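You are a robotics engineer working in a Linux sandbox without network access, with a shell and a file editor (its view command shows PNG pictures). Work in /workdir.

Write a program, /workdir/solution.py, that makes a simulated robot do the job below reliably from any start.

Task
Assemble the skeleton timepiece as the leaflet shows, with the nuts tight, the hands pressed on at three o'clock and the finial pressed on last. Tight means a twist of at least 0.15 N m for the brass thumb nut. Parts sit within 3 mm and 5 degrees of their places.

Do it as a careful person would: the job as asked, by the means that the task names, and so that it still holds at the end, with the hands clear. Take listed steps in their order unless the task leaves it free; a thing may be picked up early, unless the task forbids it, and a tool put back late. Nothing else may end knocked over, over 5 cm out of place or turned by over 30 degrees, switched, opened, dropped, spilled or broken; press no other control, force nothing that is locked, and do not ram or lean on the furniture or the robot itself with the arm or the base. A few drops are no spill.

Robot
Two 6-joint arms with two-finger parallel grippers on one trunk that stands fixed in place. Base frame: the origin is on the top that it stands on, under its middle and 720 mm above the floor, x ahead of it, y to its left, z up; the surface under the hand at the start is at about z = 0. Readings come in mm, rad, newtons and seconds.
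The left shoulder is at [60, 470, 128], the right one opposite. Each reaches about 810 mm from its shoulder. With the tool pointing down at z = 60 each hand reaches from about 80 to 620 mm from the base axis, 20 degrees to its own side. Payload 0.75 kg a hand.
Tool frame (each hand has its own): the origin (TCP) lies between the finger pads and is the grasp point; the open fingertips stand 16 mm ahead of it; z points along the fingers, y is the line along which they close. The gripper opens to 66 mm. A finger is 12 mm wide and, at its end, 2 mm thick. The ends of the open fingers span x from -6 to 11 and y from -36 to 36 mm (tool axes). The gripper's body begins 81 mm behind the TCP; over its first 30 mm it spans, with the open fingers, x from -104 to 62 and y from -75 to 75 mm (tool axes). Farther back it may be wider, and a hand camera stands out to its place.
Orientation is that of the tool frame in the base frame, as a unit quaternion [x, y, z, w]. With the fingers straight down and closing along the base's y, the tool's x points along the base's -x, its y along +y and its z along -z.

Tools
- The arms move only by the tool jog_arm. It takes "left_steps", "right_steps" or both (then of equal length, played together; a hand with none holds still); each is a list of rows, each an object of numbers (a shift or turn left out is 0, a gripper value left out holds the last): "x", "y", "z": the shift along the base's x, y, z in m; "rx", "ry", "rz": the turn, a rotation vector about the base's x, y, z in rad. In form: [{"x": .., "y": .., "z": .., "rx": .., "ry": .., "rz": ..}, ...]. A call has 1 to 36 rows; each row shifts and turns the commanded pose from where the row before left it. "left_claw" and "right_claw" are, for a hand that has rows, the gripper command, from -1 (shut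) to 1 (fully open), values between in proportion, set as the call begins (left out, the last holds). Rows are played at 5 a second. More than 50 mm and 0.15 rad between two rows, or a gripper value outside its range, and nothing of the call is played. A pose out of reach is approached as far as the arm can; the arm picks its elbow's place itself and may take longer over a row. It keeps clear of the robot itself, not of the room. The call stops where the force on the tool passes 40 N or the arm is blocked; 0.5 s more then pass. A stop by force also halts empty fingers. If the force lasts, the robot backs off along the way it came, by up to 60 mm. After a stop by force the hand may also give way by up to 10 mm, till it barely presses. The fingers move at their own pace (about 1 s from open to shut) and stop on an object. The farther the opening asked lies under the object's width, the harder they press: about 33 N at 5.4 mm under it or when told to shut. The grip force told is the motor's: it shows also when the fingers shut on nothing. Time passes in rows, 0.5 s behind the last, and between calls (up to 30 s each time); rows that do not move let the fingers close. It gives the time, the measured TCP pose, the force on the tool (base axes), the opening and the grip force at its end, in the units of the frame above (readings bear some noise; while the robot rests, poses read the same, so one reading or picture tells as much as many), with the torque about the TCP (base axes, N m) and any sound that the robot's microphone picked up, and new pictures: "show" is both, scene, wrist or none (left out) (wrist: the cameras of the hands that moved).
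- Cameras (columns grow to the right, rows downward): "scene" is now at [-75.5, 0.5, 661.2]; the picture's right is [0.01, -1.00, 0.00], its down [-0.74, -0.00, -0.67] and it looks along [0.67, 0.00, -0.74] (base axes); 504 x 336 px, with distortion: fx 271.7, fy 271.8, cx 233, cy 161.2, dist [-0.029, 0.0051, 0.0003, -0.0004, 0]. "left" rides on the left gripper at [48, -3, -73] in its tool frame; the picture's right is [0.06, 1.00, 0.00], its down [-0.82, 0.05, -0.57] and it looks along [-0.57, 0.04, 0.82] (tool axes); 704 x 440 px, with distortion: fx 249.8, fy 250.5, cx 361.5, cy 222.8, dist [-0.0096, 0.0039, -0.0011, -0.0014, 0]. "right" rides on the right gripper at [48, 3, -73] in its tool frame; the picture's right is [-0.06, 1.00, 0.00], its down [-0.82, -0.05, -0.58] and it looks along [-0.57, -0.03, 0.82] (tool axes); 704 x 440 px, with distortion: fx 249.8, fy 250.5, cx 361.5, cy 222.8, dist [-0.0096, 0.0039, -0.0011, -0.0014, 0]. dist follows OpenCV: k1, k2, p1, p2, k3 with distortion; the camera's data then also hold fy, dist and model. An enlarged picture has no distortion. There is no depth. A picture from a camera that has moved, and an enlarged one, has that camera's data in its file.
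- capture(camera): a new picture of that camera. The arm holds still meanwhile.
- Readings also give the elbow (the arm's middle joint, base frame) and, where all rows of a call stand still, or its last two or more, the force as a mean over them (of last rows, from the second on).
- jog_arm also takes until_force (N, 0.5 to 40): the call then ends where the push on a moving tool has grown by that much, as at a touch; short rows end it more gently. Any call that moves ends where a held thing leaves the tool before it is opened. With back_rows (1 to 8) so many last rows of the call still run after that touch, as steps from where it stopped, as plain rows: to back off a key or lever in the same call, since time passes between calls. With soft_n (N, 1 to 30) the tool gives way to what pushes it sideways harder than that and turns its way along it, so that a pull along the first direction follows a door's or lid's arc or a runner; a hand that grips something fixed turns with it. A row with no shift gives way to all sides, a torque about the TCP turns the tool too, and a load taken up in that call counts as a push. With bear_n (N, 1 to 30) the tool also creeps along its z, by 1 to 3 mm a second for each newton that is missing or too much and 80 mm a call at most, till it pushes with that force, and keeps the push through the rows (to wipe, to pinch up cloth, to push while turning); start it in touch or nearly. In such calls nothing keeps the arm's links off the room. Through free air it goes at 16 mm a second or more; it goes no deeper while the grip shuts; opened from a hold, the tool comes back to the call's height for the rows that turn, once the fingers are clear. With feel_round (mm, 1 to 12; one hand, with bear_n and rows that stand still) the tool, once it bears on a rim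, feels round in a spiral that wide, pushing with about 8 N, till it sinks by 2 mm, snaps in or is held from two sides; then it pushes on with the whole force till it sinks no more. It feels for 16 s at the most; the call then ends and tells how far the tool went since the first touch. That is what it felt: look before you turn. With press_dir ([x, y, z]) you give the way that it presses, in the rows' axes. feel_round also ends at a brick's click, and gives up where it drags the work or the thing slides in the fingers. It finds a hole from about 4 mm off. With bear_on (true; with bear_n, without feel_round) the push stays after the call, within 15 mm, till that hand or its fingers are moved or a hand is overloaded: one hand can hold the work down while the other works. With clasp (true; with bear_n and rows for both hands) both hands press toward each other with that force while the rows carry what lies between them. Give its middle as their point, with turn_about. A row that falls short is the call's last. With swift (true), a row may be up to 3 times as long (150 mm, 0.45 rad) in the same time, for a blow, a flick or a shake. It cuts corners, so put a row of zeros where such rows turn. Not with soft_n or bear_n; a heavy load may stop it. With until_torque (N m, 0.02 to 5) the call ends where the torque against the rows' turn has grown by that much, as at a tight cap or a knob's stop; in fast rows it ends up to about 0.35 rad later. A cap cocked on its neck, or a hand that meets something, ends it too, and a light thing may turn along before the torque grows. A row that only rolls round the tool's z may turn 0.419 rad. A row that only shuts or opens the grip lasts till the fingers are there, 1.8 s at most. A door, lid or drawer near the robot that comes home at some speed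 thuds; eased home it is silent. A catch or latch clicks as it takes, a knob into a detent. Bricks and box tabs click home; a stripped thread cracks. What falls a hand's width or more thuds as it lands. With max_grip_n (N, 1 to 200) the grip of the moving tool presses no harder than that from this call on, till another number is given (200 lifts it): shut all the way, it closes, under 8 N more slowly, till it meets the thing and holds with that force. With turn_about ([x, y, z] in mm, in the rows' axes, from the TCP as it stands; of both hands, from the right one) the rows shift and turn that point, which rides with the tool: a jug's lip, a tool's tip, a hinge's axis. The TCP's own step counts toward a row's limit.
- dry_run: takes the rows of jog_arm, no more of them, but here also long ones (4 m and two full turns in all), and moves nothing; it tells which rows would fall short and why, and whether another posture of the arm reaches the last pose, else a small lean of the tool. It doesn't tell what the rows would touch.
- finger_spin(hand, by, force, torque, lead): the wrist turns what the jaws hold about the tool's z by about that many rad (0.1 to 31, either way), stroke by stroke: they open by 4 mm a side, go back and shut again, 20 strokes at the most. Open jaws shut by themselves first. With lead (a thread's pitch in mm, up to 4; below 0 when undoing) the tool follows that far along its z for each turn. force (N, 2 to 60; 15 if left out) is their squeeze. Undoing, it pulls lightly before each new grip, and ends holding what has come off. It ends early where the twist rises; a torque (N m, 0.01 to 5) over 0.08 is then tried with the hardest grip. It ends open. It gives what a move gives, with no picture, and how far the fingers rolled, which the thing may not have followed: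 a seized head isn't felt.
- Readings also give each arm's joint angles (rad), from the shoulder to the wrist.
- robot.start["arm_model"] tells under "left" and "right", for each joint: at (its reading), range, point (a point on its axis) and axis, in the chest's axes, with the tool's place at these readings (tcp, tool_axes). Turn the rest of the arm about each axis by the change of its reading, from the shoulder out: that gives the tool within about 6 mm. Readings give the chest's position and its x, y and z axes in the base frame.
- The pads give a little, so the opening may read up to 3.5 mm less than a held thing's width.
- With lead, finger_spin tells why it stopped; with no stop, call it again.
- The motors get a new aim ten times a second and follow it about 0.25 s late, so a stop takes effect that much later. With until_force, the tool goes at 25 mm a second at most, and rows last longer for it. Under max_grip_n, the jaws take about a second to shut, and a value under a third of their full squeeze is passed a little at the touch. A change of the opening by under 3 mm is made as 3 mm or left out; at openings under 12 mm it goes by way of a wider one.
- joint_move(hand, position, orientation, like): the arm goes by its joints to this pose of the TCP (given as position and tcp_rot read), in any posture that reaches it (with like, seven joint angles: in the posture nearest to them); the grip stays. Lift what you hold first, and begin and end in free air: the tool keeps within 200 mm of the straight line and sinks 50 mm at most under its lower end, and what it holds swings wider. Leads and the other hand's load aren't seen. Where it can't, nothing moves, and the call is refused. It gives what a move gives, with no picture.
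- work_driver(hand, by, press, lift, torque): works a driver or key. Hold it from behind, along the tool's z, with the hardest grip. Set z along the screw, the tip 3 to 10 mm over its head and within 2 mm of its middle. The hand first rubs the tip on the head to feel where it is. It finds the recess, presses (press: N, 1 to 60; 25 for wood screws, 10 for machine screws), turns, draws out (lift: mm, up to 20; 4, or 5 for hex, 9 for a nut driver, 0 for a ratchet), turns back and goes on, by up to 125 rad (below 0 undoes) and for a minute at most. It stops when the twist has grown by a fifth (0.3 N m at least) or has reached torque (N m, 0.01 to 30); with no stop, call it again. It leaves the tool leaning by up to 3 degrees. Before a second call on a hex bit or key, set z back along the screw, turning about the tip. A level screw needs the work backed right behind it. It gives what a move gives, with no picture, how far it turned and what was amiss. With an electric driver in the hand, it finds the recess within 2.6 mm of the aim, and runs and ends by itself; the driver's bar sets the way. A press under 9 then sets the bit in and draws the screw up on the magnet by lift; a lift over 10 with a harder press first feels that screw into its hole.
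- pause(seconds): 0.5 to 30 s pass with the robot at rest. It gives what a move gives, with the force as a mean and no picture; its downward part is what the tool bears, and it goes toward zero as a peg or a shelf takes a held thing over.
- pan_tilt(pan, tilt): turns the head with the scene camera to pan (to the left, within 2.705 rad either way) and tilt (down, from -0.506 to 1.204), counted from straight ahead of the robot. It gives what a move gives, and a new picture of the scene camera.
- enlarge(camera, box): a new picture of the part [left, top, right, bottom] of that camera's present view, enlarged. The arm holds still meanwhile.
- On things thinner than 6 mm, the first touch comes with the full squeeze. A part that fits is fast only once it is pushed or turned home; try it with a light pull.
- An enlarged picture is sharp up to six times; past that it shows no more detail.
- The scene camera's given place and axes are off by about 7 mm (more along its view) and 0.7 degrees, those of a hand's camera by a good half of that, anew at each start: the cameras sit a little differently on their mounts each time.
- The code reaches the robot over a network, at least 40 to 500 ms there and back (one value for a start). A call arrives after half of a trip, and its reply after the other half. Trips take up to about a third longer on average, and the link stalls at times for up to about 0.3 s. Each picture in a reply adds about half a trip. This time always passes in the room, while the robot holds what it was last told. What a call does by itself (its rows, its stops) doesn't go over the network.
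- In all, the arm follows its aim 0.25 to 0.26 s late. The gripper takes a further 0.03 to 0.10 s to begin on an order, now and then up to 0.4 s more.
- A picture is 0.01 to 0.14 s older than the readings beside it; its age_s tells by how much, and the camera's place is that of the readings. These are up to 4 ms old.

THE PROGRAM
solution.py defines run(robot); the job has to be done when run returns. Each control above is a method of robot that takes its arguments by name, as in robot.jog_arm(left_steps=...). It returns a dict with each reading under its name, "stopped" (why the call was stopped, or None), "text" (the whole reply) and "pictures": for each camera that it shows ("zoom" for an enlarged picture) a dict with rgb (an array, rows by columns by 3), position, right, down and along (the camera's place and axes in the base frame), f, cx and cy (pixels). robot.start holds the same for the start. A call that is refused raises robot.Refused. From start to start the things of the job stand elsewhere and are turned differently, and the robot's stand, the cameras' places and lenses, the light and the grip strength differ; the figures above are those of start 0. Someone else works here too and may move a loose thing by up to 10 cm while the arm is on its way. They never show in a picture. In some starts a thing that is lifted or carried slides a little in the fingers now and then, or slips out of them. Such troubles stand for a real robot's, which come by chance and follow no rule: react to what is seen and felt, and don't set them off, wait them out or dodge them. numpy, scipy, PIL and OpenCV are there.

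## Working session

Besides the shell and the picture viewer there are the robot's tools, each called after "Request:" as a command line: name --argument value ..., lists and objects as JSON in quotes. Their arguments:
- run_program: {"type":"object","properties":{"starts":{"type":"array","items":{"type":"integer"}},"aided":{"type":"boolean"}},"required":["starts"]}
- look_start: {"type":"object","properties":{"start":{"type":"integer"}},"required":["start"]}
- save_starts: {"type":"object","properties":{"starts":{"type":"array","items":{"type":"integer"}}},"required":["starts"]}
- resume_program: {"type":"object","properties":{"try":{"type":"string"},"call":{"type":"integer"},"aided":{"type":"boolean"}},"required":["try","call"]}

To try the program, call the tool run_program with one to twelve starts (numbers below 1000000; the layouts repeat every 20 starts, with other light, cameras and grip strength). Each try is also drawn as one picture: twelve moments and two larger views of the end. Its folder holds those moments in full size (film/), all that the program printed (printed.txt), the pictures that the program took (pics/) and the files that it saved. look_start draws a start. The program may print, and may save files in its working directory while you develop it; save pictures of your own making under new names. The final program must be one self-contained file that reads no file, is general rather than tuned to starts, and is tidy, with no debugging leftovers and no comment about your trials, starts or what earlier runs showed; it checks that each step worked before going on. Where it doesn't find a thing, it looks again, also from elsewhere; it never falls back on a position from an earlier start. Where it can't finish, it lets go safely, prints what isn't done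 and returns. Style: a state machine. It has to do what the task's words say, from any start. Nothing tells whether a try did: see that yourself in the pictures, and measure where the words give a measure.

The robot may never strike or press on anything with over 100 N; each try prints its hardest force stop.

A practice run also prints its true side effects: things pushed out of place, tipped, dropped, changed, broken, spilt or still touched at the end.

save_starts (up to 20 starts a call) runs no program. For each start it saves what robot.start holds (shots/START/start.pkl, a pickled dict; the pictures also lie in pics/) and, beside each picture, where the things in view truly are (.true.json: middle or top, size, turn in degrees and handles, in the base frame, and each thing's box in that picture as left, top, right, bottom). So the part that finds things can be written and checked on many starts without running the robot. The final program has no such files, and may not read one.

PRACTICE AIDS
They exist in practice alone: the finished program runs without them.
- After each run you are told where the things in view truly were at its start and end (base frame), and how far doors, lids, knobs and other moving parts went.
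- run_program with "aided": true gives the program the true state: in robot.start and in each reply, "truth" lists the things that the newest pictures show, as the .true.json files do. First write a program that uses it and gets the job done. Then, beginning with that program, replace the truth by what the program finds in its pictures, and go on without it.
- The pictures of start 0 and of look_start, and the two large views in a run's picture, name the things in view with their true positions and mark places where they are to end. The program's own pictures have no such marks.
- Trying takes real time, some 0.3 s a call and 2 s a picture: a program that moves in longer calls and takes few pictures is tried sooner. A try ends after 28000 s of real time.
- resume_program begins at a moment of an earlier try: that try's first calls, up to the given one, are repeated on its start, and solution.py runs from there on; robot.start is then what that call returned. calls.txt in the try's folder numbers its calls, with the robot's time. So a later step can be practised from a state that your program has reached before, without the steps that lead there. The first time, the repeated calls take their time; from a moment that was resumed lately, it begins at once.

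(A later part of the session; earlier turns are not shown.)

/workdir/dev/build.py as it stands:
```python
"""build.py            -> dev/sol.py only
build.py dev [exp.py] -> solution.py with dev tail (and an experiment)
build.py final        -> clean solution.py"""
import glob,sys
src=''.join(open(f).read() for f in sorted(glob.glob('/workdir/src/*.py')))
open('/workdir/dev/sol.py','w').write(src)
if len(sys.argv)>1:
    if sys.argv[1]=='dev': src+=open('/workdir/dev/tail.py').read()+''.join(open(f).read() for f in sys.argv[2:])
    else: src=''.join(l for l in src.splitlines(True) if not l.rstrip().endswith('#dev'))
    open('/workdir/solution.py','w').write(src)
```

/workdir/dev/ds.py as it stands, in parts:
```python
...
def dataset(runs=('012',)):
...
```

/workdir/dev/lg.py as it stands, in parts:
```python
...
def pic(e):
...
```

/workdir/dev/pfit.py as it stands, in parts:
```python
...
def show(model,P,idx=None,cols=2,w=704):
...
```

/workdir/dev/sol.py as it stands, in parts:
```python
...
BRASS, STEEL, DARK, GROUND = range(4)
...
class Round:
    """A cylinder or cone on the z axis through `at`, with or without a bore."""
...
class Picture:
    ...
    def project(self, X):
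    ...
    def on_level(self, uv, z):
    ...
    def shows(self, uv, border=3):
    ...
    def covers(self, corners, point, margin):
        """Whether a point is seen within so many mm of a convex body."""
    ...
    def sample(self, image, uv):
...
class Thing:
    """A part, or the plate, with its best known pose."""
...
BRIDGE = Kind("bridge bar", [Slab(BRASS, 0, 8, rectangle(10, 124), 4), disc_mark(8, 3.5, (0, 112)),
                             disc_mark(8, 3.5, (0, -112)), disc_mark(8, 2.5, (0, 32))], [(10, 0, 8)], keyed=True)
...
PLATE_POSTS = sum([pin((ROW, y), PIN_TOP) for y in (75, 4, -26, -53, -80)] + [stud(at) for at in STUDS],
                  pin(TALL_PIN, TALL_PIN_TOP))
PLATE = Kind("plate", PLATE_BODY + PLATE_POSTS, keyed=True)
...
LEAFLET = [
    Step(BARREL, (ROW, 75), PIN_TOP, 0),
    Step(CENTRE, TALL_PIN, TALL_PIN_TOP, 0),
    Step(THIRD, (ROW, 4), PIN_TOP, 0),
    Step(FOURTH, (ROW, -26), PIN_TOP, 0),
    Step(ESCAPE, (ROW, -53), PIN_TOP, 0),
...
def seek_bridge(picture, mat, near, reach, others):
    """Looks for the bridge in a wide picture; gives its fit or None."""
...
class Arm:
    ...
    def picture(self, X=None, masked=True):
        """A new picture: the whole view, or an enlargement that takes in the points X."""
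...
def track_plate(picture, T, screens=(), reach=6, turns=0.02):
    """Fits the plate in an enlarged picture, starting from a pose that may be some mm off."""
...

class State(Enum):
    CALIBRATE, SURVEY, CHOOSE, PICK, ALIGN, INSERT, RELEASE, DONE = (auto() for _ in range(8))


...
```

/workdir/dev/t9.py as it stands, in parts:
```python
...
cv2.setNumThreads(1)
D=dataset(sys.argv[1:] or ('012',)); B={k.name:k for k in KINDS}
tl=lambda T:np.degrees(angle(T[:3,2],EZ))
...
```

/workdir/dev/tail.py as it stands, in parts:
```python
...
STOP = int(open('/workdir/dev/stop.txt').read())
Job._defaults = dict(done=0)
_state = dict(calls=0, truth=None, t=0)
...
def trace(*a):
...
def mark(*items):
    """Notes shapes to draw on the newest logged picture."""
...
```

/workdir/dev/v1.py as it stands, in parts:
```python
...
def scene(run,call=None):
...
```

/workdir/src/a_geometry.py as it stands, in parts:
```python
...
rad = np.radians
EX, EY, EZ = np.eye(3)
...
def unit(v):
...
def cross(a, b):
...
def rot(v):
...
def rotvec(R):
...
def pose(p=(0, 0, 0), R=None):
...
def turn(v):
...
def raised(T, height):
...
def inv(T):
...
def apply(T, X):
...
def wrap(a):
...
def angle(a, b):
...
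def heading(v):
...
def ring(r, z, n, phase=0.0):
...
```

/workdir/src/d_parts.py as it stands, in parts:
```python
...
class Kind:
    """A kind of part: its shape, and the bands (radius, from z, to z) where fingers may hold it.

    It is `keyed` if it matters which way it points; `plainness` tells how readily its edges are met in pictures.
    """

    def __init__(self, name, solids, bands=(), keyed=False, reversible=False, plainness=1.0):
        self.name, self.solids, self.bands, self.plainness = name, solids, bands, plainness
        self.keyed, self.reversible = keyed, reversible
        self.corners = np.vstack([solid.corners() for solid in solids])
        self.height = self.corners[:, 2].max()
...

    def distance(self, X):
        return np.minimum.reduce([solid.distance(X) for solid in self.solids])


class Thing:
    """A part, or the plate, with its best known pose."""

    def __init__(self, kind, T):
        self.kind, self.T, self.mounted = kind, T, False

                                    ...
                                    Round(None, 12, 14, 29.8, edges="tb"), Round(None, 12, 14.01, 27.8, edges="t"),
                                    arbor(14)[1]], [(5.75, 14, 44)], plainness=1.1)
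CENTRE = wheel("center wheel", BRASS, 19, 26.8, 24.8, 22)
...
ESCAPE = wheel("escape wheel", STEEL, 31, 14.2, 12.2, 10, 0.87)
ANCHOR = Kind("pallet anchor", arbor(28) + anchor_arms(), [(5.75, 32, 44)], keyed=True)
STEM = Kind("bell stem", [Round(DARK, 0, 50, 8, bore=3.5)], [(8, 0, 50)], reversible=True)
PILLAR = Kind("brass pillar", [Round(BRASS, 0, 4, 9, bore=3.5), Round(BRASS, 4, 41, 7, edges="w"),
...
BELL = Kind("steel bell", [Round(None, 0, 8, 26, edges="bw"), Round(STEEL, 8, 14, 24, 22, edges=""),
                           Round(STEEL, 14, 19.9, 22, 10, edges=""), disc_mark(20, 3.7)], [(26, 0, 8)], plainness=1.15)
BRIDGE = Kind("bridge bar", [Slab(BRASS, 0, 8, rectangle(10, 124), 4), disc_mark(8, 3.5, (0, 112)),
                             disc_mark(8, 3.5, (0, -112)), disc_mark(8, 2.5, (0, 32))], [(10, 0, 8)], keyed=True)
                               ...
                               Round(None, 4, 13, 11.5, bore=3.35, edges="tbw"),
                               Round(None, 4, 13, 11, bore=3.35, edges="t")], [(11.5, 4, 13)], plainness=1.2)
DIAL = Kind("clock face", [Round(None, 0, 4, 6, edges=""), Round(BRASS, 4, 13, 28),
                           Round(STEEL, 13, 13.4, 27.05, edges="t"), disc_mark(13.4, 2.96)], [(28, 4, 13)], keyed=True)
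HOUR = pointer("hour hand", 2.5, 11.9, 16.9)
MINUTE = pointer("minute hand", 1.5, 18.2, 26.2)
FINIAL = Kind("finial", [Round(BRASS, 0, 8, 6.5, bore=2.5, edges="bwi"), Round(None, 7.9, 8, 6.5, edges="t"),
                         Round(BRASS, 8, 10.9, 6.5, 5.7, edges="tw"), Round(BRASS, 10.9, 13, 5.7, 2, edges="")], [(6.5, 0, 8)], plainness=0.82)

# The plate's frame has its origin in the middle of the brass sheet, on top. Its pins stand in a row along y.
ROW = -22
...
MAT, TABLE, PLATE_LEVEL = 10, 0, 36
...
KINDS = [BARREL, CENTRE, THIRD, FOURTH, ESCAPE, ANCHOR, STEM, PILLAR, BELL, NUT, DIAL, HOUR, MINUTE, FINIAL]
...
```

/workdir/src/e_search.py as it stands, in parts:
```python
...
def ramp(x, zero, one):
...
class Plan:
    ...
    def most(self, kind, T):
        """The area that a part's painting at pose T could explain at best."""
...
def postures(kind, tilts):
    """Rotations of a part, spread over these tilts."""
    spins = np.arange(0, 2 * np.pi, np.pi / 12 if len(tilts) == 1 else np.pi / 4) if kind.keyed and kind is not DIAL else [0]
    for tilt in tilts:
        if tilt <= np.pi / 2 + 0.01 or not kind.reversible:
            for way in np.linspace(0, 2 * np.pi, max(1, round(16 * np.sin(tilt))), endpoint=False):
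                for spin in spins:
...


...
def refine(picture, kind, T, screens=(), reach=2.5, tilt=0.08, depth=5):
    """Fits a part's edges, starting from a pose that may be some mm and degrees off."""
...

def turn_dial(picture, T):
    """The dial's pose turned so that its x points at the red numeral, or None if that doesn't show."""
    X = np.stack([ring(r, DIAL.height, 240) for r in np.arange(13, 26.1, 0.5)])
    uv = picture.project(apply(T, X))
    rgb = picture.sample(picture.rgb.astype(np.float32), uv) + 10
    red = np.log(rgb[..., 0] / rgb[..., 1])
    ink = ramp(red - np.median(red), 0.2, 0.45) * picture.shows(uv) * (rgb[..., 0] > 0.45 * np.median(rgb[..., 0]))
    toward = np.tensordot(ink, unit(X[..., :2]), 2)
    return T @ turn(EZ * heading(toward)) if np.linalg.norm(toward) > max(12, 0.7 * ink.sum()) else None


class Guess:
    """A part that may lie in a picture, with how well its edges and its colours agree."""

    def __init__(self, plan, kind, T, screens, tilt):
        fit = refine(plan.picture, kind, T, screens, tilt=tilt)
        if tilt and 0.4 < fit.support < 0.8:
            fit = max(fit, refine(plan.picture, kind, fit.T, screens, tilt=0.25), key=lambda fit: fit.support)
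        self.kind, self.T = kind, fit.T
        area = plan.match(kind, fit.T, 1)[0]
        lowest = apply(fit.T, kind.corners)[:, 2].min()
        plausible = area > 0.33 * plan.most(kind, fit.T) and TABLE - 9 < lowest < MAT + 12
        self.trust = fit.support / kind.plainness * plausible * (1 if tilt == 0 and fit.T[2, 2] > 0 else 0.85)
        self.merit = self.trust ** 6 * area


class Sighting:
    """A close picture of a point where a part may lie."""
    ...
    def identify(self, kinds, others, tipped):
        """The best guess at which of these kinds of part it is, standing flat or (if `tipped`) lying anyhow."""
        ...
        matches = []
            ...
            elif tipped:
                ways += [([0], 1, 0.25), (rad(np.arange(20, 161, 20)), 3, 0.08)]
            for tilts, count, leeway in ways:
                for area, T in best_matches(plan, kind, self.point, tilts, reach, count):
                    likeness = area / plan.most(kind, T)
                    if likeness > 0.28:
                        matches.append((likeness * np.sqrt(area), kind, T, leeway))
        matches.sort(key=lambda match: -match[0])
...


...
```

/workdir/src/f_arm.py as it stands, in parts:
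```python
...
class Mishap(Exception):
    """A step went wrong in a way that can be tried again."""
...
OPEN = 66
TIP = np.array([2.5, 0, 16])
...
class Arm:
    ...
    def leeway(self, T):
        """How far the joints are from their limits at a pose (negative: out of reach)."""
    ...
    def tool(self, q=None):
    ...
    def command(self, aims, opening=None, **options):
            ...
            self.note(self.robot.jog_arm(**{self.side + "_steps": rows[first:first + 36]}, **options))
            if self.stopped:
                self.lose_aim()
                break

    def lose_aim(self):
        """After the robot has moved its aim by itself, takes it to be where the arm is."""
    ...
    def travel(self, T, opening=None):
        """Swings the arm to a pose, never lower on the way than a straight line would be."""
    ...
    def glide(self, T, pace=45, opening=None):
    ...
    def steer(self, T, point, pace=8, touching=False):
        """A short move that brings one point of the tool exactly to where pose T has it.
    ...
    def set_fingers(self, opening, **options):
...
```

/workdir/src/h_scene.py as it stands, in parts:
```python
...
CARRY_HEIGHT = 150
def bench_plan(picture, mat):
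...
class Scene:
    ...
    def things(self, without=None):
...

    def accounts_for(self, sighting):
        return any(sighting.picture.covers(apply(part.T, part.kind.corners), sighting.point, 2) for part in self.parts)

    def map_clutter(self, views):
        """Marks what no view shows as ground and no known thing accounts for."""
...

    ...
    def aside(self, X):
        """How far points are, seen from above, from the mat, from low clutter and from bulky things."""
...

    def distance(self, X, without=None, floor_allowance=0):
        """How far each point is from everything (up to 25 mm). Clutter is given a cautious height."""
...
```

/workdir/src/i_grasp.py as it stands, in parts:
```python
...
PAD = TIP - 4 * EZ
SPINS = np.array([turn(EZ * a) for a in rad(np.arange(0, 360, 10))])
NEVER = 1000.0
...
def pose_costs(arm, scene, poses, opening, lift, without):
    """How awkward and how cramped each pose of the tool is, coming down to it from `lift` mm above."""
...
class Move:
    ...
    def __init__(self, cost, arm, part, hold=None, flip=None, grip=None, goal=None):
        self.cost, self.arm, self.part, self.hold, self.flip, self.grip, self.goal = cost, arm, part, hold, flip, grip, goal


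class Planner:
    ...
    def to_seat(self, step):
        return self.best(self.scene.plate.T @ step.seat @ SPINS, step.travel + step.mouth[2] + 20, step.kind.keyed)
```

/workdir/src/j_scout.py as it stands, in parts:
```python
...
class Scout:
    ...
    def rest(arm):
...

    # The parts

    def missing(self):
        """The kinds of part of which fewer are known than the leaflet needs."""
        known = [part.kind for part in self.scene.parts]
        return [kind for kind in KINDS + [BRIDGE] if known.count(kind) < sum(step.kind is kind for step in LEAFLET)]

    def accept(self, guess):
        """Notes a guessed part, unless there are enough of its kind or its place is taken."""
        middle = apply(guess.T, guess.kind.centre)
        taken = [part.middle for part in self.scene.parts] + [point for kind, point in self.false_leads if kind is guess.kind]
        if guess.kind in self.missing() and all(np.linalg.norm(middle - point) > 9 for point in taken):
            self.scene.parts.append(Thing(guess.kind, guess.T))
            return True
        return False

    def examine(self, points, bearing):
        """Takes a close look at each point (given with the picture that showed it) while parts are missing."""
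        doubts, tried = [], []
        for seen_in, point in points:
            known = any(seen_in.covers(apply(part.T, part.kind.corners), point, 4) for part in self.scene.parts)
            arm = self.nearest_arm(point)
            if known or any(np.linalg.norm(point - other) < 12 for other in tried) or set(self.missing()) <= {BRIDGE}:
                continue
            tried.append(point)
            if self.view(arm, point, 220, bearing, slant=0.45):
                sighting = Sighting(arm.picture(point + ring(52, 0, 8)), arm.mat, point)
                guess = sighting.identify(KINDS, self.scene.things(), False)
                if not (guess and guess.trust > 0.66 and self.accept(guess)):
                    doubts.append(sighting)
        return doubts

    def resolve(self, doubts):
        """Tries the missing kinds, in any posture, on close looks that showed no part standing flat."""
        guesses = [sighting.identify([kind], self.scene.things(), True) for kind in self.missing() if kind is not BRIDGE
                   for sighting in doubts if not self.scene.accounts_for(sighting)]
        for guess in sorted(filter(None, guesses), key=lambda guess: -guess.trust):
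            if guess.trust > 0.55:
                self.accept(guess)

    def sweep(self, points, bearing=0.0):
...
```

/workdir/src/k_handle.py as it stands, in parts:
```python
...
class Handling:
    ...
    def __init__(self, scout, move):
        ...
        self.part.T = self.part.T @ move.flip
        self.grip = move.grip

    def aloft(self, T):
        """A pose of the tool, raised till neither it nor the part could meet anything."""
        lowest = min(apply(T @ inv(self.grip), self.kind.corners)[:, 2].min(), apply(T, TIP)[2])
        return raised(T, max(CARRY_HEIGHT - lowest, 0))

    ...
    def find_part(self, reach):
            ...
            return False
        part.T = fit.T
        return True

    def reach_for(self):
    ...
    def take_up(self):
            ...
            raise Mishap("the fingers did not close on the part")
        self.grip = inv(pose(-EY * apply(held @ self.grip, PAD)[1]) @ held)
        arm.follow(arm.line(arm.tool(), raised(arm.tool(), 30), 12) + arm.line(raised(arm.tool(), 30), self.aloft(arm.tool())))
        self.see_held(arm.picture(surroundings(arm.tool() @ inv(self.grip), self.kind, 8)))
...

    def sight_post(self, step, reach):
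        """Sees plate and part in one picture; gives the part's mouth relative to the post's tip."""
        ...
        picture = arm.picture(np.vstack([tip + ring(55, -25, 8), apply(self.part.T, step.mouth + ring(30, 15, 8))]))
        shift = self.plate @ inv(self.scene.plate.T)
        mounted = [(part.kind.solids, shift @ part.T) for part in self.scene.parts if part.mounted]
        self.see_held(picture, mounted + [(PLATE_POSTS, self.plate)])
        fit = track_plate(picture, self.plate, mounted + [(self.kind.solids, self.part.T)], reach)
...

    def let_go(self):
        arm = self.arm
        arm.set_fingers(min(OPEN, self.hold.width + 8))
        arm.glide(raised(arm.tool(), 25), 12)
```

View /workdir/view/m.png

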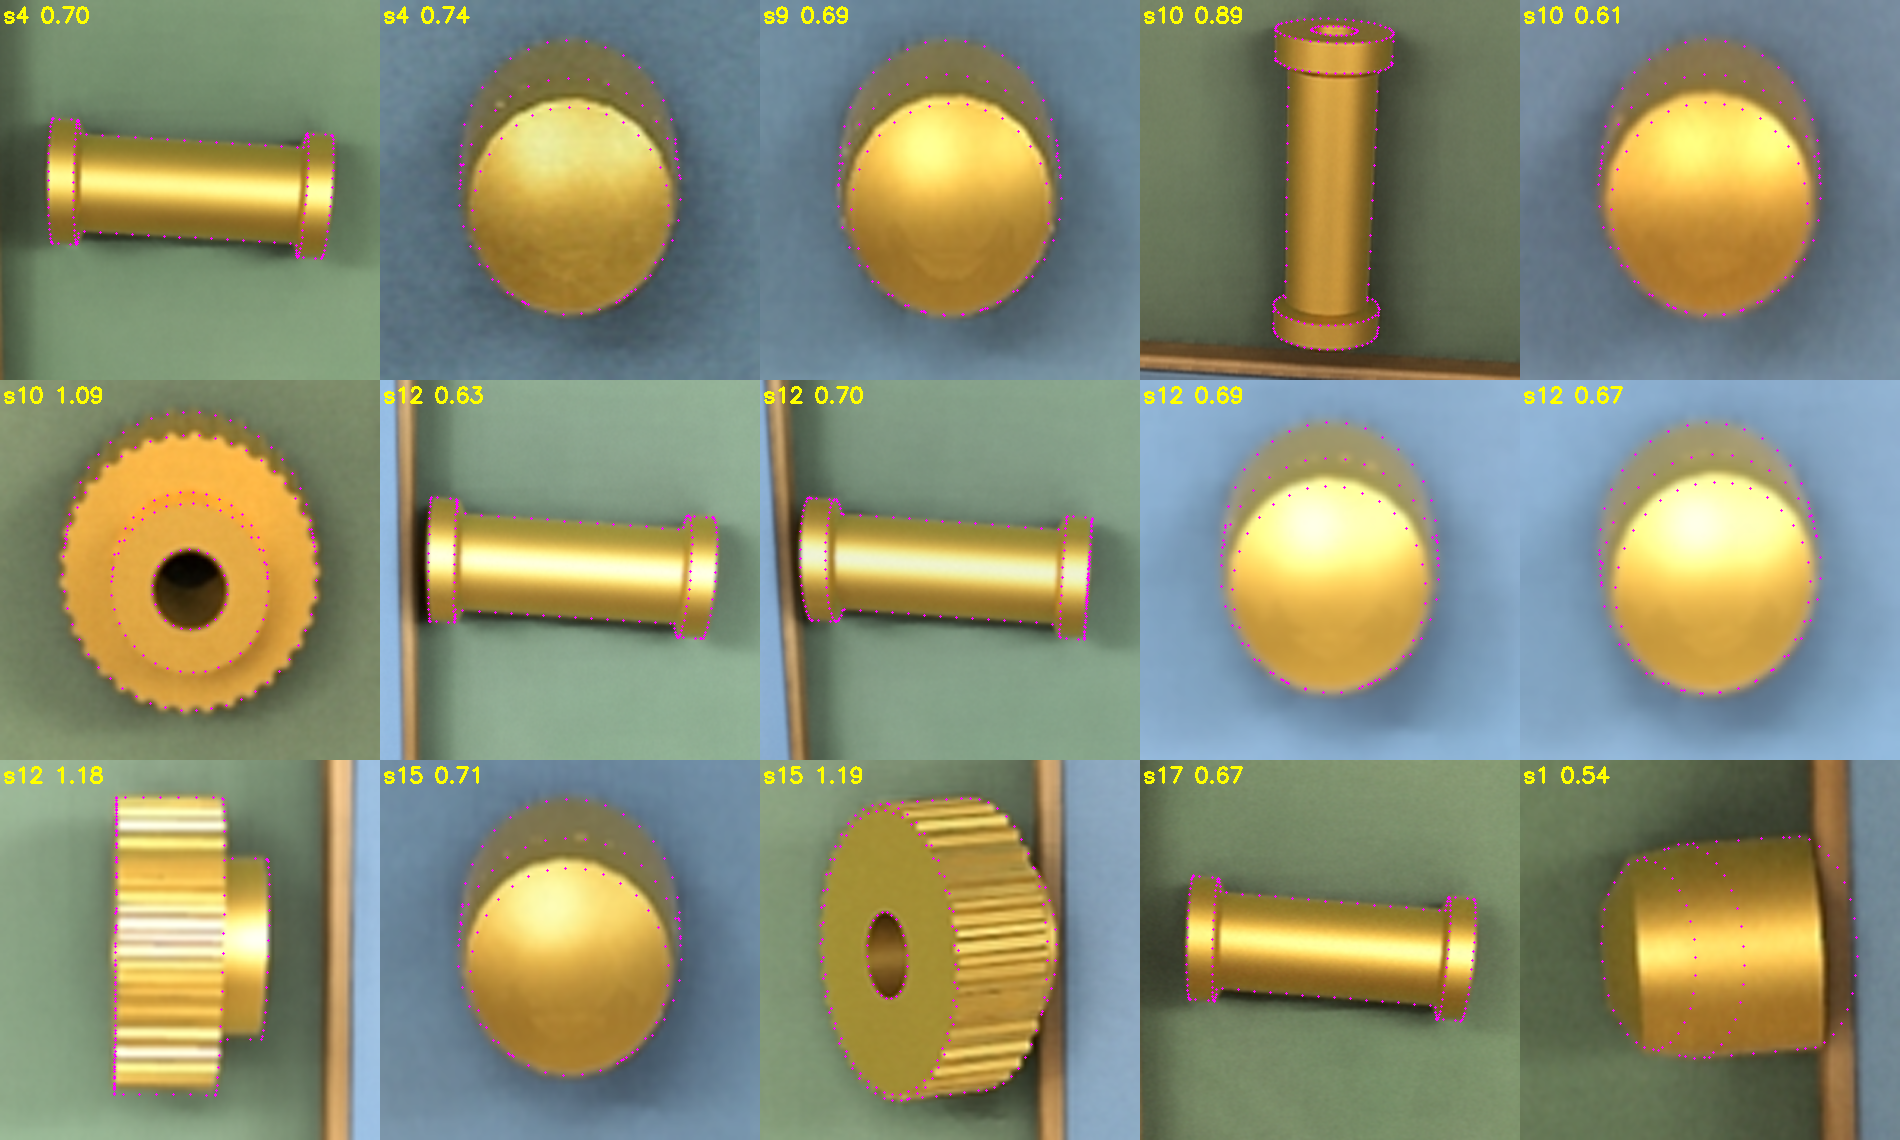

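```bash
cd /workdir && python - <<'EOF'
s=open('src/d_parts.py').read()
old=s[s.index('FINIAL = Kind('):s.index("# The plate's frame")]
s=s.replace(old,'''FINIAL = Kind("finial", [Round(BRASS, 0, 8.5, 6.5, bore=2.5, edges="bwi"), Round(BRASS, 8.5, 10.7, 6.5, 5.95, edges="tw"),
                         Round(BRASS, 10.7, 12.4, 5.95, 3.5, edges="w"), Round(BRASS, 12.4, 13, 3.5, 1, edges="")], [(6.5, 0, 9)])

''')
s=s.replace('''    It is `keyed` if it matters which way it points; `plainness` tells how readily its edges are met in pictures.
''','''    It is `keyed` if it matters which way it points. `plainness` tells how readily its edges
    are met in pictures, `vividness` how well its colours usually stand out.
''')
s=s.replace('''plainness=1.0):
        self.name, self.solids, self.bands, self.plainness = name, solids, bands, plainness
        self.keyed, self.reversible = keyed, reversible
''','''plainness=1.0, vividness=0.55):
        self.name, self.solids, self.bands = name, solids, bands
        self.keyed, self.reversible, self.plainness, self.vividness = keyed, reversible, plainness, vividness
''')
s=s.replace("[(5.75, 14, 44)], plainness=1.1)","[(5.75, 14, 44)], plainness=1.1, vividness=0.75)")
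s=s.replace("[(5.75, 32, 44)], keyed=True)","[(5.75, 32, 44)], keyed=True, vividness=0.33)")
s=s.replace("[(8, 0, 50)], reversible=True)","[(8, 0, 50)], reversible=True, vividness=0.38)")
s=s.replace("[(26, 0, 8)], plainness=1.15)","[(26, 0, 8)],\n            plainness=1.15, vividness=0.8)")
s=s.replace("[(11.5, 4, 13)], plainness=1.2)","[(11.5, 4, 13)], plainness=1.2, vividness=0.6)")
s=s.replace("[(28, 4, 13)], keyed=True)","[(28, 4, 13)], keyed=True, vividness=0.7)")
open('src/d_parts.py','w').write(s)

s=open('src/e_search.py').read()
s=s.replace('''        if tilt and 0.4 < fit.support < 0.8:
            fit = max(fit, refine(plan.picture, kind, fit.T, screens, tilt=0.25), key=lambda fit: fit.support)
''','''        for wider in (0.25, 0.15) * (tilt > 0):
            if 0.4 < fit.support / kind.plainness < 0.8:
                fit = max(fit, refine(plan.picture, kind, fit.T, screens, tilt=wider), key=lambda fit: fit.support)
''')
s=s.replace('''        plausible = area > 0.33 * plan.most(kind, fit.T) and TABLE - 9 < lowest < MAT + 12
''','''        likeness = np.sqrt(ramp(area / plan.most(kind, fit.T) / kind.vividness, 0.4, 0.9))
        plausible = likeness * (TABLE - 9 < lowest < MAT + 12)
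''')
s=s.replace("(rad(np.arange(20, 161, 20)), 3, 0.08)]","(rad([90]), 1, 0.08), (rad(np.arange(20, 161, 20)), 3, 0.08)]")
s=s.replace('''                    if likeness > 0.28:
                        matches.append((likeness * np.sqrt(area), kind, T, leeway))''','''                    if likeness > 0.5:
                        matches.append((min(likeness, 1.2) * np.sqrt(area), kind, T, leeway))''')
s=s.replace("likeness = area / plan.most(kind, T)\n","likeness = area / plan.most(kind, T) / kind.vividness\n")
s=s.replace("max(1, round(16 * np.sin(tilt))), endpoint","max(1, round((32 if len(tilts) == 1 else 16) * np.sin(tilt))), endpoint")
s=s.replace("np.pi / 12 if len(tilts) == 1 else np.pi / 4)","np.pi / 4 if np.sin(max(tilts)) > 0.01 else np.pi / 12)")
open('src/e_search.py','w').write(s)
EOF
cd dev && python build.py && sed -i "s/('012',))/('012','013'))/" t9.py && timeout 560 python t9.py
```

```text
7 s0 ok  ('mainspring barrel', 19) -> mainspring barrel 18 0.78 t (mainspring barrel 0.42)
10 s0 BAD None -> brass thumb nut 89 0.41 t (finial 0.42)
16 s0 BAD None -> finial 0 0.77 u
27 s4 ok  ('brass pillar', 90) -> brass pillar 90 0.66 t (finial 0.24)
34 s4 ok  ('clock face', 21) -> clock face 21 0.75 t (clock face 0.43)
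35 s4 BAD None -> brass pillar 85 0.42 t (finial 0.20)
38 s4 BAD None -> brass pillar 91 0.40 t (brass thumb nut 0.13)
39 s4 BAD None -> brass pillar 89 0.42 t (steel bell 0.17)
50 s9 ok  ('clock face', 15) -> clock face 15 0.81 t (clock face 0.53)
61 s10 ok  ('brass pillar', 90) -> brass pillar 90 0.84 t (finial 0.37)
71 s10 ok  ('clock face', 8) -> clock face 9 0.79 t (clock face 0.60)
81 s12 BAD None -> brass pillar 0 0.87 u
87 s12 BAD None -> center wheel 0 0.76 u
88 s12 ok  ('brass pillar', 90) -> brass pillar 88 0.61 t (finial 0.09)
89 s12 ok  ('brass pillar', 90) -> brass pillar 88 0.66 t (finial 0.12)
96 s12 ok  ('finial', 0) -> finial 0 0.64 t (finial 0.64)
98 s12 ok  ('finial', 0) -> finial 0 0.63 t (finial 0.63)
99 s12 ok  ('brass thumb nut', 90) -> brass thumb nut 90 0.70 t (pallet anchor 0.14)
113 s15 BAD None -> brass thumb nut 71 0.50 t (finial 0.11)
118 s15 ok  ('clock face', 21) -> clock face 22 0.75 t (clock face 0.43)
120 s15 ok  ('brass thumb nut', 59) -> brass thumb nut 60 0.84 t (brass thumb nut 0.42)
123 s16 ok  ('escape wheel', 74) -> escape wheel 74 0.85 t (escape wheel 0.38)
128 s16 ok  ('mainspring barrel', 18) -> mainspring barrel 18 0.82 t (mainspring barrel 0.26)
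131 s16 ok  ('escape wheel', 74) -> escape wheel 75 0.75 t (escape wheel 0.30)
140 s16 BAD None -> finial 0 0.78 u
141 s16 BAD None -> brass pillar 84 0.41 t (escape wheel 0.28)
142 s16 BAD None -> brass pillar 78 0.44 t (brass thumb nut 0.16)
143 s16 BAD None -> clock face 0 0.89 u
146 s17 BAD None -> escape wheel 0 0.79 u
151 s17 ok  ('center wheel', 40) -> center wheel 41 0.73 t (escape wheel 0.19)
152 s17 ok  ('brass pillar', 90) -> brass pillar 90 0.64 t (finial 0.23)
156 s17 BAD None -> clock face 0 0.94 u
161 s17 BAD None -> brass pillar 90 0.43 t (steel bell 0.21)
162 s17 BAD None -> finial 0 0.82 u
164 s17 BAD None -> minute hand 32 0.78 t (minute hand 0.56)
172 s1 ok  ('mainspring barrel', 23) -> mainspring barrel 22 0.71 t (mainspring barrel 0.32)
173 s1 ok  ('mainspring barrel', 23) -> mainspring barrel 22 0.68 t (mainspring barrel 0.30)
174 s1 ok  ('mainspring barrel', 23) -> mainspring barrel 22 0.73 t (mainspring barrel 0.33)
175 s1 ok  ('mainspring barrel', 23) -> mainspring barrel 22 0.67 t (mainspring barrel 0.29)
179 s1 BAD ('brass thumb nut', 0) -> minute hand 0 0.93 u
183 s1 ok  ('clock face', 12) -> clock face 12 0.76 t (clock face 0.34)
184 s1 ok  ('clock face', 12) -> clock face 12 0.79 t (clock face 0.34)
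185 s1 ok  ('clock face', 12) -> clock face 12 0.78 t (clock face 0.32)
186 s1 ok  ('finial', 87) -> finial 91 0.65 t (finial 0.37)
187 s1 ok  ('clock face', 12) -> clock face 12 0.76 t (clock face 0.32)
188 s1 ok  ('clock face', 12) -> clock face 12 0.73 t (clock face 0.33)
189 s1 ok  ('clock face', 12) -> clock face 12 0.75 t (clock face 0.31)
191 s1 ok  ('clock face', 12) -> clock face 12 0.75 t (clock face 0.34)
203 s2 BAD None -> escape wheel 0 0.86 u
211 s2 BAD None -> hour hand 0 0.75 u
213 s2 ok  ('clock face', 27) -> clock face 26 0.72 t (steel bell 0.31)
214 s2 ok  ('clock face', 27) -> clock face 27 0.71 t (clock face 0.21)
215 s2 BAD None -> hour hand 0 0.84 u
216 s2 ok  ('clock face', 27) -> clock face 27 0.73 t (steel bell 0.31)
218 s2 ok  ('clock face', 27) -> clock face 26 0.72 t (clock face 0.23)
219 s2 BAD None -> escape wheel 0 0.85 u
237 s3 ok  ('clock face', 13) -> clock face 12 0.80 t (clock face 0.30)
239 s3 ok  ('clock face', 13) -> clock face 12 0.78 t (clock face 0.30)
240 s3 ok  ('clock face', 13) -> clock face 12 0.79 t (clock face 0.29)
177.30069613456726
```

```bash
cd /workdir && python - <<'EOF'
s=open('src/d_parts.py').read()
s=s.replace('edges="")], [(6.5, 0, 9)])','edges="")], [(6.5, 0, 9)],\n              plainness=0.88)')
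s=s.replace('''    def distance(self, X):
        return np.minimum.reduce([solid.distance(X) for solid in self.solids])
''','''    def distance(self, X):
        return np.minimum.reduce([solid.distance(X) for solid in self.solids])

    def resting_tilts(self):
        """The tilts at which the part lies still on a level."""
        tilts = rad(np.arange(-1, 181))
        height = -(np.c_[np.sin(tilts), 0 * tilts, np.cos(tilts)] @ (self.corners - self.centre).T).min(1)
        return [tilt for tilt, a, b, c in zip(tilts[1:], height, height[1:], height[2:]) if b < min(a, c) - 0.02]
''')
open('src/d_parts.py','w').write(s)

s=open('src/e_search.py').read()
old=s[s.index('def turn_dial('):s.index('class Guess:')]
s=s.replace(old,'''def turn_dial(picture, T):
    """The dial's pose turned so that its x points at the red numeral, or None if that doesn't show."""
    X = np.stack([ring(r, DIAL.height, 720) for r in np.arange(14, 25.1, 0.5)])
    uv = picture.project(apply(T, X))
    rgb, seen = picture.sample(picture.rgb.astype(np.float32), uv) + 10, picture.shows(uv)
    red, light = np.log(rgb[..., 0] / rgb[..., 1]), rgb[..., 0] / np.median(rgb[..., 0])
    ink = ramp(red - np.median(red), 0.2, 0.45) * seen * (light > 0.45)
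    toward = np.tensordot(ink, unit(X[..., :2]), 2)
    if np.linalg.norm(toward) < max(36, 0.7 * ink.sum()):
        return None
    strokes = cv2.morphologyEx(np.tile(light[-6:], 3), cv2.MORPH_BLACKHAT, np.ones((1, 15), np.uint8))[:, 720:1440]
    strokes = cv2.GaussianBlur(np.tile((strokes * seen[-6:]).mean(0), 3)[None].astype(np.float32), (0, 0), 1.5)[0, 720:1440]
    near = int(round(np.degrees(heading(toward)) * 2)) + np.arange(-14, 15)
    ticks = [60 * hour for hour in range(12) if hour % 3]
    return T @ turn(EZ * rad(near[strokes[(near[:, None] + ticks) % 720].sum(1).argmax()] / 2))


''')
s=s.replace('''        self.kind, self.T = kind, fit.T
        area =''','''        turned = turn_dial(plan.picture, fit.T) if kind is DIAL else None
        self.kind, self.T = kind, fit.T if turned is None else turned
        area =''')
open('src/e_search.py','w').write(s)
EOF
cd dev && python build.py && cat > t18.py <<'EOF'
from ds import *
D=dataset(('012','013'))
for K in KINDS: print(K.name,np.degrees(K.resting_tilts()).round())
for s,e,pt,t in D:
    if t and t[0]=='clock face':
        g=Sighting(pic(e),e['mat'],pt).identify([DIAL],[],t[2]>3); print(s,t[2],round(np.degrees(wrap(heading(g.T[:3,0])-rad(t[3]+90))),1),round(g.trust,2))
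EOF
python t18.py
```

```text
mainspring barrel [  0. 129.]
center wheel [  0.  39. 130.]
third wheel [  0.  51. 129.]
fourth wheel [ 0. 61.]
escape wheel [ 0. 74.]
pallet anchor [  0.  64. 138.]
bell stem [ 0. 90.]
brass pillar [ 0. 90.]
steel bell [0.]
brass thumb nut [ 0. 90.]
clock face [ 0. 90.]
hour hand [ 0. 90.]
minute hand [ 0. 90.]
finial [ 0. 90.]
0 0 0.0 0.92
4 21 -3.3 0.75
9 15 0.0 0.81
10 8 -0.0 0.79
15 21 -1.0 0.75
16 0 -0.0 0.91
1 12 -0.2 0.76
1 12 -0.4 0.79
1 12 -0.3 0.78
1 12 -0.2 0.76
1 12 -0.6 0.73
1 12 -0.6 0.75
1 12 -0.3 0.75
2 27 0.1 0.72
2 27 -0.0 0.71
2 27 0.5 0.73
2 27 0.2 0.72
3 13 -1.4 0.8
3 13 -1.4 0.78
3 13 -1.4 0.79
```

```bash
cd /workdir && python - <<'EOF'
s=open('src/j_scout.py').read()
old=s[s.index('    # The parts\n'):]
s=s.replace(old,'''    # The parts

    def missing(self, kinds):
        """Those of the kinds of which fewer parts are known than the leaflet needs."""
        known = [part.kind for part in self.scene.parts]
        return [kind for kind in kinds if known.count(kind) < sum(step.kind is kind for step in LEAFLET)]

    def accept(self, guess):
        """Notes a guessed part, unless its place is taken or all of its kind are mounted."""
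        kind, middle = guess.kind, apply(guess.T, guess.kind.centre)
        taken = [part.middle for part in self.scene.parts] + [point for other, point in self.false_leads if other is kind]
        mounted = sum(part.kind is kind and part.mounted for part in self.scene.parts)
        if mounted == sum(step.kind is kind for step in LEAFLET) or any(np.linalg.norm(middle - point) < 9 for point in taken):
            return False
        self.scene.parts.append(Thing(kind, guess.T))
        return True

    def examine(self, spots, wanted, bearing):
        """Looks closely at spots (each with the picture that showed it); gives the looks that left doubt."""
        doubts, tried = [], []
        for seen_in, point in spots:
            near = [other for other in tried if np.linalg.norm(point - other) < 12]
            near += [doubt for doubt in doubts if np.linalg.norm(point - doubt.point) < 24]
            arm = self.nearest_arm(point)
            if near or self.scene.accounts_for(seen_in, point) or not set(self.missing(wanted)) - {BRIDGE}:
                continue
            tried.append(point)
            if self.view(arm, point, 220, bearing, slant=0.45):
                sighting = Sighting(arm.picture(point + ring(52, 0, 8)), arm.mat, point)
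                while not self.scene.accounts_for(sighting.picture, point):
                    guess = sighting.identify(KINDS, self.scene.things(), False)
                    if not (guess and guess.trust > 0.66 and self.accept(guess)):
                        doubts.append(sighting)
                        break
        return doubts

    def resolve(self, doubts, wanted):
        """Tries the missing kinds, in any posture, on close looks that showed no part standing flat."""
        weak = []
        for sighting in doubts:
            kinds = [kind for kind in self.missing(wanted) if kind is not BRIDGE]
            if kinds and not self.scene.accounts_for(sighting.picture, sighting.point):
                guess = sighting.identify(kinds, self.scene.things(), True)
                if guess and guess.trust > 0.55 and not (guess.trust > 0.7 and self.accept(guess)):
                    weak.append(guess)
        for guess in sorted(weak, key=lambda guess: -guess.trust):
            if self.missing([guess.kind]):
                self.accept(guess)

    def sweep(self, points, wanted, bearing=0.0):
        """Looks down on these points, then closely at what stands out there; gives the wide pictures."""
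        views, doubts, faint = [], [], []
        for arm in self.arms:
            spots = []
            for point in points:
                if self.nearest_arm(point) is arm and self.view(arm, point, 330, bearing):
                    picture = arm.picture()
                    views.append((picture, arm.mat))
                    if BRIDGE in self.missing(wanted):
                        fit = seek_bridge(picture, arm.mat, pose(point), 200, self.scene.things())
                        if fit and fit.support > 0.6:
                            self.scene.parts.append(Thing(BRIDGE, fit.T))
                    spots += [(strength, picture, picture.on_level(picture.project(spot), 24)[0])
                              for spot, strength in bench_plan(picture, arm.mat).spots(self.scene.things(), 385)]
            doubts += self.examine([spot[1:] for spot in spots if spot[0] > 0.6], wanted, bearing)
            faint += [spot for spot in spots if spot[0] <= 0.6]
        self.resolve(doubts, wanted)
        faint = [spot[1:] for spot in sorted(faint, key=lambda spot: -spot[0]) if not self.scene.accounts_for(*spot[1:])]
        self.resolve(self.examine(faint[:6], wanted, bearing), wanted)
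        return views

    def survey(self, wanted, bearing=0.0):
        points = [np.array([x, side * y, 20.0]) for side in (1, -1) for x, y in CELLS]
        self.scene.map_clutter(self.sweep(points, wanted, bearing))


''')
open('src/j_scout.py','w').write(s)

s=open('src/h_scene.py').read()
old=s[s.index('    def accounts_for'):s.index('    def map_clutter')]
s=s.replace(old,'''    def accounts_for(self, picture, point):
        """Whether a known part is seen at a point."""
        return any(picture.covers(apply(part.T, part.kind.corners), point, 4) for part in self.parts)

''')
s=s.replace('''    def distance(self, X, without=None, floor_allowance=0):''','''    def free_places(self, part):
        """The roomiest level place for a part in each of some stretches of the bench."""
        X = np.array([[x, y, 35.0] for x in range(170, 500, 10) for y in range(-300, 300, 10)])
        mat, low, bulk = self.aside(X)
        gaps = [thing.kind.distance(apply(inv(thing.T), X - EZ * 15)) for thing in self.things(part)]
        room = np.minimum.reduce(gaps + [low + 8, bulk - 20, np.abs(mat) + 14]) - min(part.kind.radius, 30)
        X[:, 2], merit = np.where(mat < 0, MAT, TABLE), np.minimum(room, 30) - 0.02 * np.abs(X[:, 0] - 300) - 5 * (mat > 0)
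        stretches = [np.flatnonzero((X[:, 1] >= y) & (X[:, 1] < y + 120) & (room > 10)) for y in range(-300, 300, 120)]
        return [X[stretch[merit[stretch].argmax()]] for stretch in stretches if len(stretch)]

    def distance(self, X, without=None, floor_allowance=0):''')
open('src/h_scene.py','w').write(s)

s=open('src/i_grasp.py').read()
s=s.replace('''        self.cost, self.arm, self.part, self.hold, self.flip, self.grip, self.goal = cost, arm, part, hold, flip, grip, goal
''','''        self.cost, self.arm, self.part, self.hold, self.flip, self.grip, self.goal = cost, arm, part, hold, flip, grip, goal
        self.final = False
''')
s=s.replace('''        return self.best(self.scene.plate.T @ step.seat @ SPINS, step.travel + step.mouth[2] + 20, step.kind.keyed)

''','''        move = self.best(self.scene.plate.T @ step.seat @ SPINS, step.travel + step.mouth[2] + 20, step.kind.keyed)
        move.final = True
        return move


def lying(kind, place, tilt):
    """The poses, one for each of the SPINS, in which a part rests on a place at a tilt about its y."""
    R = rot(EY * tilt)
    return pose(place) @ SPINS @ pose(EZ * -((kind.corners - kind.centre) @ R[2]).min() - R @ kind.centre, R)


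def plan_move(arms, scene, part, step):
    """The best move for a part: to its seat, or to a free place from where that is easier."""
    planners = [Planner(arm, scene, part, part.T) for arm in arms]
    best = min((planner.to_seat(step) for planner in planners), key=lambda move: move.cost)
    if best.cost < 14 or part.kind is BRIDGE:
        return best
    kind, places, total = part.kind, scene.free_places(part), best.cost - 8
    relays = []
    for place in places:
        T = lying(kind, place, 0)[0] @ turn(rotvec(scene.plate.T @ step.seat))
        relays.append((min((planner.best(T @ SPINS, 30, kind.keyed) for planner in planners), key=lambda move: move.cost), T))
    for relay, T in sorted(relays, key=lambda item: item[0].cost):
        if relay.cost < total - 2:
            onward = min(Planner(arm, scene, part, T).to_seat(step).cost for arm in arms)
            if relay.cost + onward < total:
                best, total = relay, relay.cost + onward
    tilts = [tilt for tilt in kind.resting_tilts() if 0 < tilt < angle(part.T[:3, 2], EZ) - 0.4]
    if total > 60 and tilts and not kind.reversible:
        goals = np.concatenate([lying(kind, place, way * tilts[0]) for place in places for way in (1, -1)])
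        best = min([best] + [planner.best(goals, 30, False) for planner in planners], key=lambda move: move.cost)
    return best

''')
open('src/i_grasp.py','w').write(s)

s=open('src/f_arm.py').read()
s=s.replace('''            if self.stopped:
                self.lose_aim()
                break
''','''            if self.stopped:
                self.lose_aim()
                raise Mishap(self.stopped)
''')
open('src/f_arm.py','w').write(s)

s=open('src/k_handle.py').read()
s=s.replace('''        self.grip = move.grip

''','''        self.grip, self.final, self.holding = move.grip, move.final, False

''')
s=s.replace('''        part.T = fit.T
        return True
''','''        turned = turn_dial(picture, fit.T) if self.kind is DIAL else None
        part.T = fit.T if turned is None else turned
        return True
''')
s=s.replace('''        self.grip = inv(pose(-EY * apply(held @ self.grip, PAD)[1]) @ held)
''','''        self.grip, self.holding = inv(pose(-EY * apply(held @ self.grip, PAD)[1]) @ held), True
''')
old=s[s.index('    def let_go'):]
s=s.replace(old,'''    def let_go(self):
        arm = self.arm
        arm.set_fingers(min(OPEN, self.hold.width + 8))
        self.holding = False
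        arm.glide(raised(arm.tool(), 25), 12)

    def check_seat(self):
        """Looks at the part that was let go; gives its pose relative to the one that it should have."""
        picture = self.arm.picture(surroundings(self.goal, self.kind, 25))
        mounted = self.mounted()
        plate = track_plate(picture, self.plate, mounted + [(self.kind.solids, self.goal)], 3)
        if plate.support > 0.45:
            self.goal, self.plate = plate.T @ inv(self.plate) @ self.goal, plate.T
        fit = refine(picture, self.kind, self.goal, mounted + [(PLATE_POSTS, self.plate)], 4, 0.02, 3)
        turned = turn_dial(picture, fit.T) if self.kind is DIAL else None
        error = inv(self.goal) @ (fit.T if turned is None else turned)
        trace('check', plate.support, fit.support, error[:3, 3], np.degrees(rotvec(error))); mark((self.kind, fit.T), (PLATE, self.plate))  #dev
        return error if fit.support > 0.4 * self.kind.plainness else None

    # Putting on the bench

    def lay_down(self):
        arm = self.arm
        self.scout.travel(arm, self.aloft(self.goal @ self.grip))
        arm.glide(raised(self.goal @ self.grip, 25))
        self.see_held(arm.picture(surroundings(arm.tool() @ inv(self.grip), self.kind, 8)))
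        for lift in (8, -2):
            arm.steer(raised(self.goal @ self.grip, lift), PAD, 4)
        self.part.T = self.goal
        self.let_go()

    def choose_free_place(self):
        """Makes the goal a free place where the part can be laid as it is held."""
        tilts = self.kind.resting_tilts()
        ways = [(tilt, way) for tilt in tilts for way in (1, -1)]
        places = self.scene.free_places(self.part)
        goals = np.concatenate([lying(self.kind, place, way * tilt) for tilt, way in ways for place in places])
        spin = turn(EZ * -heading(cross(self.grip[:3, 1], EZ)))
        costs = pose_costs(self.arm, self.scene, goals @ spin @ self.grip, min(OPEN, self.hold.width + 8), 30, self.part)
        self.goal = goals[(costs + 20 * (goals[:, 2, 2] < 0.99)).argmin()] @ spin

    def withdraw(self):
        """Lifts the hand straight up, clear of everything."""
        arm = self.arm
        for height in (CARRY_HEIGHT, CARRY_HEIGHT - 15, CARRY_HEIGHT - 30):
            T = self.aloft(arm.tool(), height) if self.holding else raised(arm.tool(), max(height - apply(arm.tool(), TIP)[2], 0))
            if arm.leeway(T) > 0:
                break
        arm.glide(T)


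''')
s=s.replace('''    def aloft(self, T):''','''    def aloft(self, T, height=CARRY_HEIGHT):''').replace("max(CARRY_HEIGHT - lowest, 0))","max(height - lowest, 0))")
s=s.replace('''        shift = self.plate @ inv(self.scene.plate.T)
        mounted = [(part.kind.solids, shift @ part.T) for part in self.scene.parts if part.mounted]
''','''        mounted = self.mounted()
''')
s=s.replace('''    def sight_post(self''','''    def mounted(self):
        """The shapes on the plate, where this arm sees them."""
        shift = self.plate @ inv(self.scene.plate.T)
        return [(part.kind.solids, shift @ part.T) for part in self.scene.parts if part.mounted]

    def sight_post(self''')
open('src/k_handle.py','w').write(s)
EOF
cat > src/z_job.py <<'EOF'
# --------------------------------------------------------------------- job

class State(Enum):
    CALIBRATE = auto()
    SURVEY = auto()
    CHOOSE = auto()
    SEARCH = auto()
    PICK = auto()
    RELAY = auto()
    ALIGN = auto()
    INSERT = auto()
    SCREW = auto()
    PRESS = auto()
    CHECK = auto()
    RECOVER = auto()
    FINISH = auto()
    DONE = auto()


class Job:
    """The state machine. The method of each state does its work and gives the next state."""

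    def __init__(self, robot):
        self.scout = Scout(robot)
        self.scene = self.scout.scene
        self.done = self.mishaps = self.searches = 0
        self.handling = self.last_seen = None

    def run(self, state=State.CALIBRATE):
        while state is not State.DONE:
            try:
                state = getattr(self, state.name.lower())()
            except Mishap as mishap:
                print(f"{self.step.kind.name}, {state.name.lower()}: {mishap}")
                self.mishaps += 1
                state = State.RECOVER if self.mishaps < MAX_MISHAPS else State.FINISH

    @property
    def step(self):
        return LEAFLET[self.done]

    def calibrate(self):
        for arm in self.scout.arms:
            self.scout.rest(arm)
        for arm in self.scout.arms:
            self.scout.calibrate(arm)
        return State.SURVEY

    def survey(self):
        self.scout.survey(KINDS + [BRIDGE])
        trace('missing', [kind.name for kind in self.scout.missing(KINDS + [BRIDGE])], len(self.scene.parts))  #dev
        return State.CHOOSE

    def choose(self):
        self.handling = None
        if self.done == STOP: return State.DONE  #dev
        if self.done == len(LEAFLET):
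            return State.FINISH
        parts = [part for part in self.scene.parts if part.kind is self.step.kind and not part.mounted]
        if not parts:
            return State.SEARCH
        move = min((plan_move(self.scout.arms, self.scene, part, self.step) for part in parts), key=lambda move: move.cost)
        if move.cost >= NEVER:
            self.lose(move.part)
            raise Mishap("found no way to take it")
        trace('==', self.step.kind.name, move.arm.side, 'final' if move.final else 'relay', 'cost', move.cost, 'pitch', round(np.degrees(move.hold.pitch)), 'h', apply(move.hold.T, PAD)[2])  #dev
        self.handling = Handling(self.scout, move)
        return State.PICK

    def lose(self, part):
        self.scene.parts.remove(part)
        self.last_seen = np.r_[part.middle[:2], 20]

    def search(self):
        """Looks for the step's part: where it was last seen, round there, then everywhere from other sides."""
        self.searches += 1
        wanted, bearing = [self.step.kind], (0, 0.8, -0.8)[self.searches % 3]
        if self.searches > 8:
            return State.FINISH
        if self.last_seen is None:
            self.scout.survey(wanted, bearing)
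        else:
            self.scout.sweep([self.last_seen], wanted)
            if self.scout.missing(wanted):
                self.scout.sweep(self.last_seen + ring(110, 0, 4, 0.5), wanted, bearing)
            self.last_seen = None
        return State.CHOOSE

    def pick(self):
        if not self.handling.reach_for():
            raise Mishap("it is not where it was")
        self.handling.take_up()
        return State.ALIGN if self.handling.final else State.RELAY

    def relay(self):
        self.handling.lay_down()
        self.handling.withdraw()
        return State.CHOOSE

    def align(self):
        self.handling.align(self.step)
        return State.INSERT

    def insert(self):
        self.handling.insert(self.step)
        return State.CHECK

    def check(self):
        handling = self.handling
        handling.let_go()
        handling.check_seat()
        handling.part.T, handling.part.mounted = self.scene.plate.T @ inv(handling.plate) @ handling.goal, True
        handling.withdraw()
        self.done += 1
        self.mishaps = self.searches = 0
        self.last_seen = None
        return State.CHOOSE

    def recover(self):
        """Frees the hand: a part that it still holds is laid aside, one that it doesn't is sought anew."""
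        handling = self.handling
        if handling:
            arm = handling.arm
            handling.holding &= arm.opening > handling.hold.width - 5
            if handling.holding:
                handling.withdraw()
                handling.choose_free_place()
                return State.RELAY
            handling.part.T = arm.tool() @ inv(handling.grip)
            arm.set_fingers(handling.hold.opening)
            handling.withdraw()
            self.lose(handling.part)
        return State.CHOOSE

    def finish(self):
        for arm in self.scout.arms:
            self.scout.rest(arm)
        if self.done < len(LEAFLET):
            print("not done:", ", ".join(step.kind.name for step in LEAFLET[self.done:]))
        return State.DONE


def run(robot):
    Job(robot).run()
EOF
sed -i 's/^class State(Enum):/MAX_MISHAPS = 3\n\n\nclass State(Enum):/' src/z_job.py
sed -i 's/Job._defaults = dict(done=0)/Job._defaults = dict(done=0, mishaps=0, searches=0, last_seen=None)/' dev/tail.py
python dev/build.py dev && python -c "import solution"
```

```text
(no output)
```

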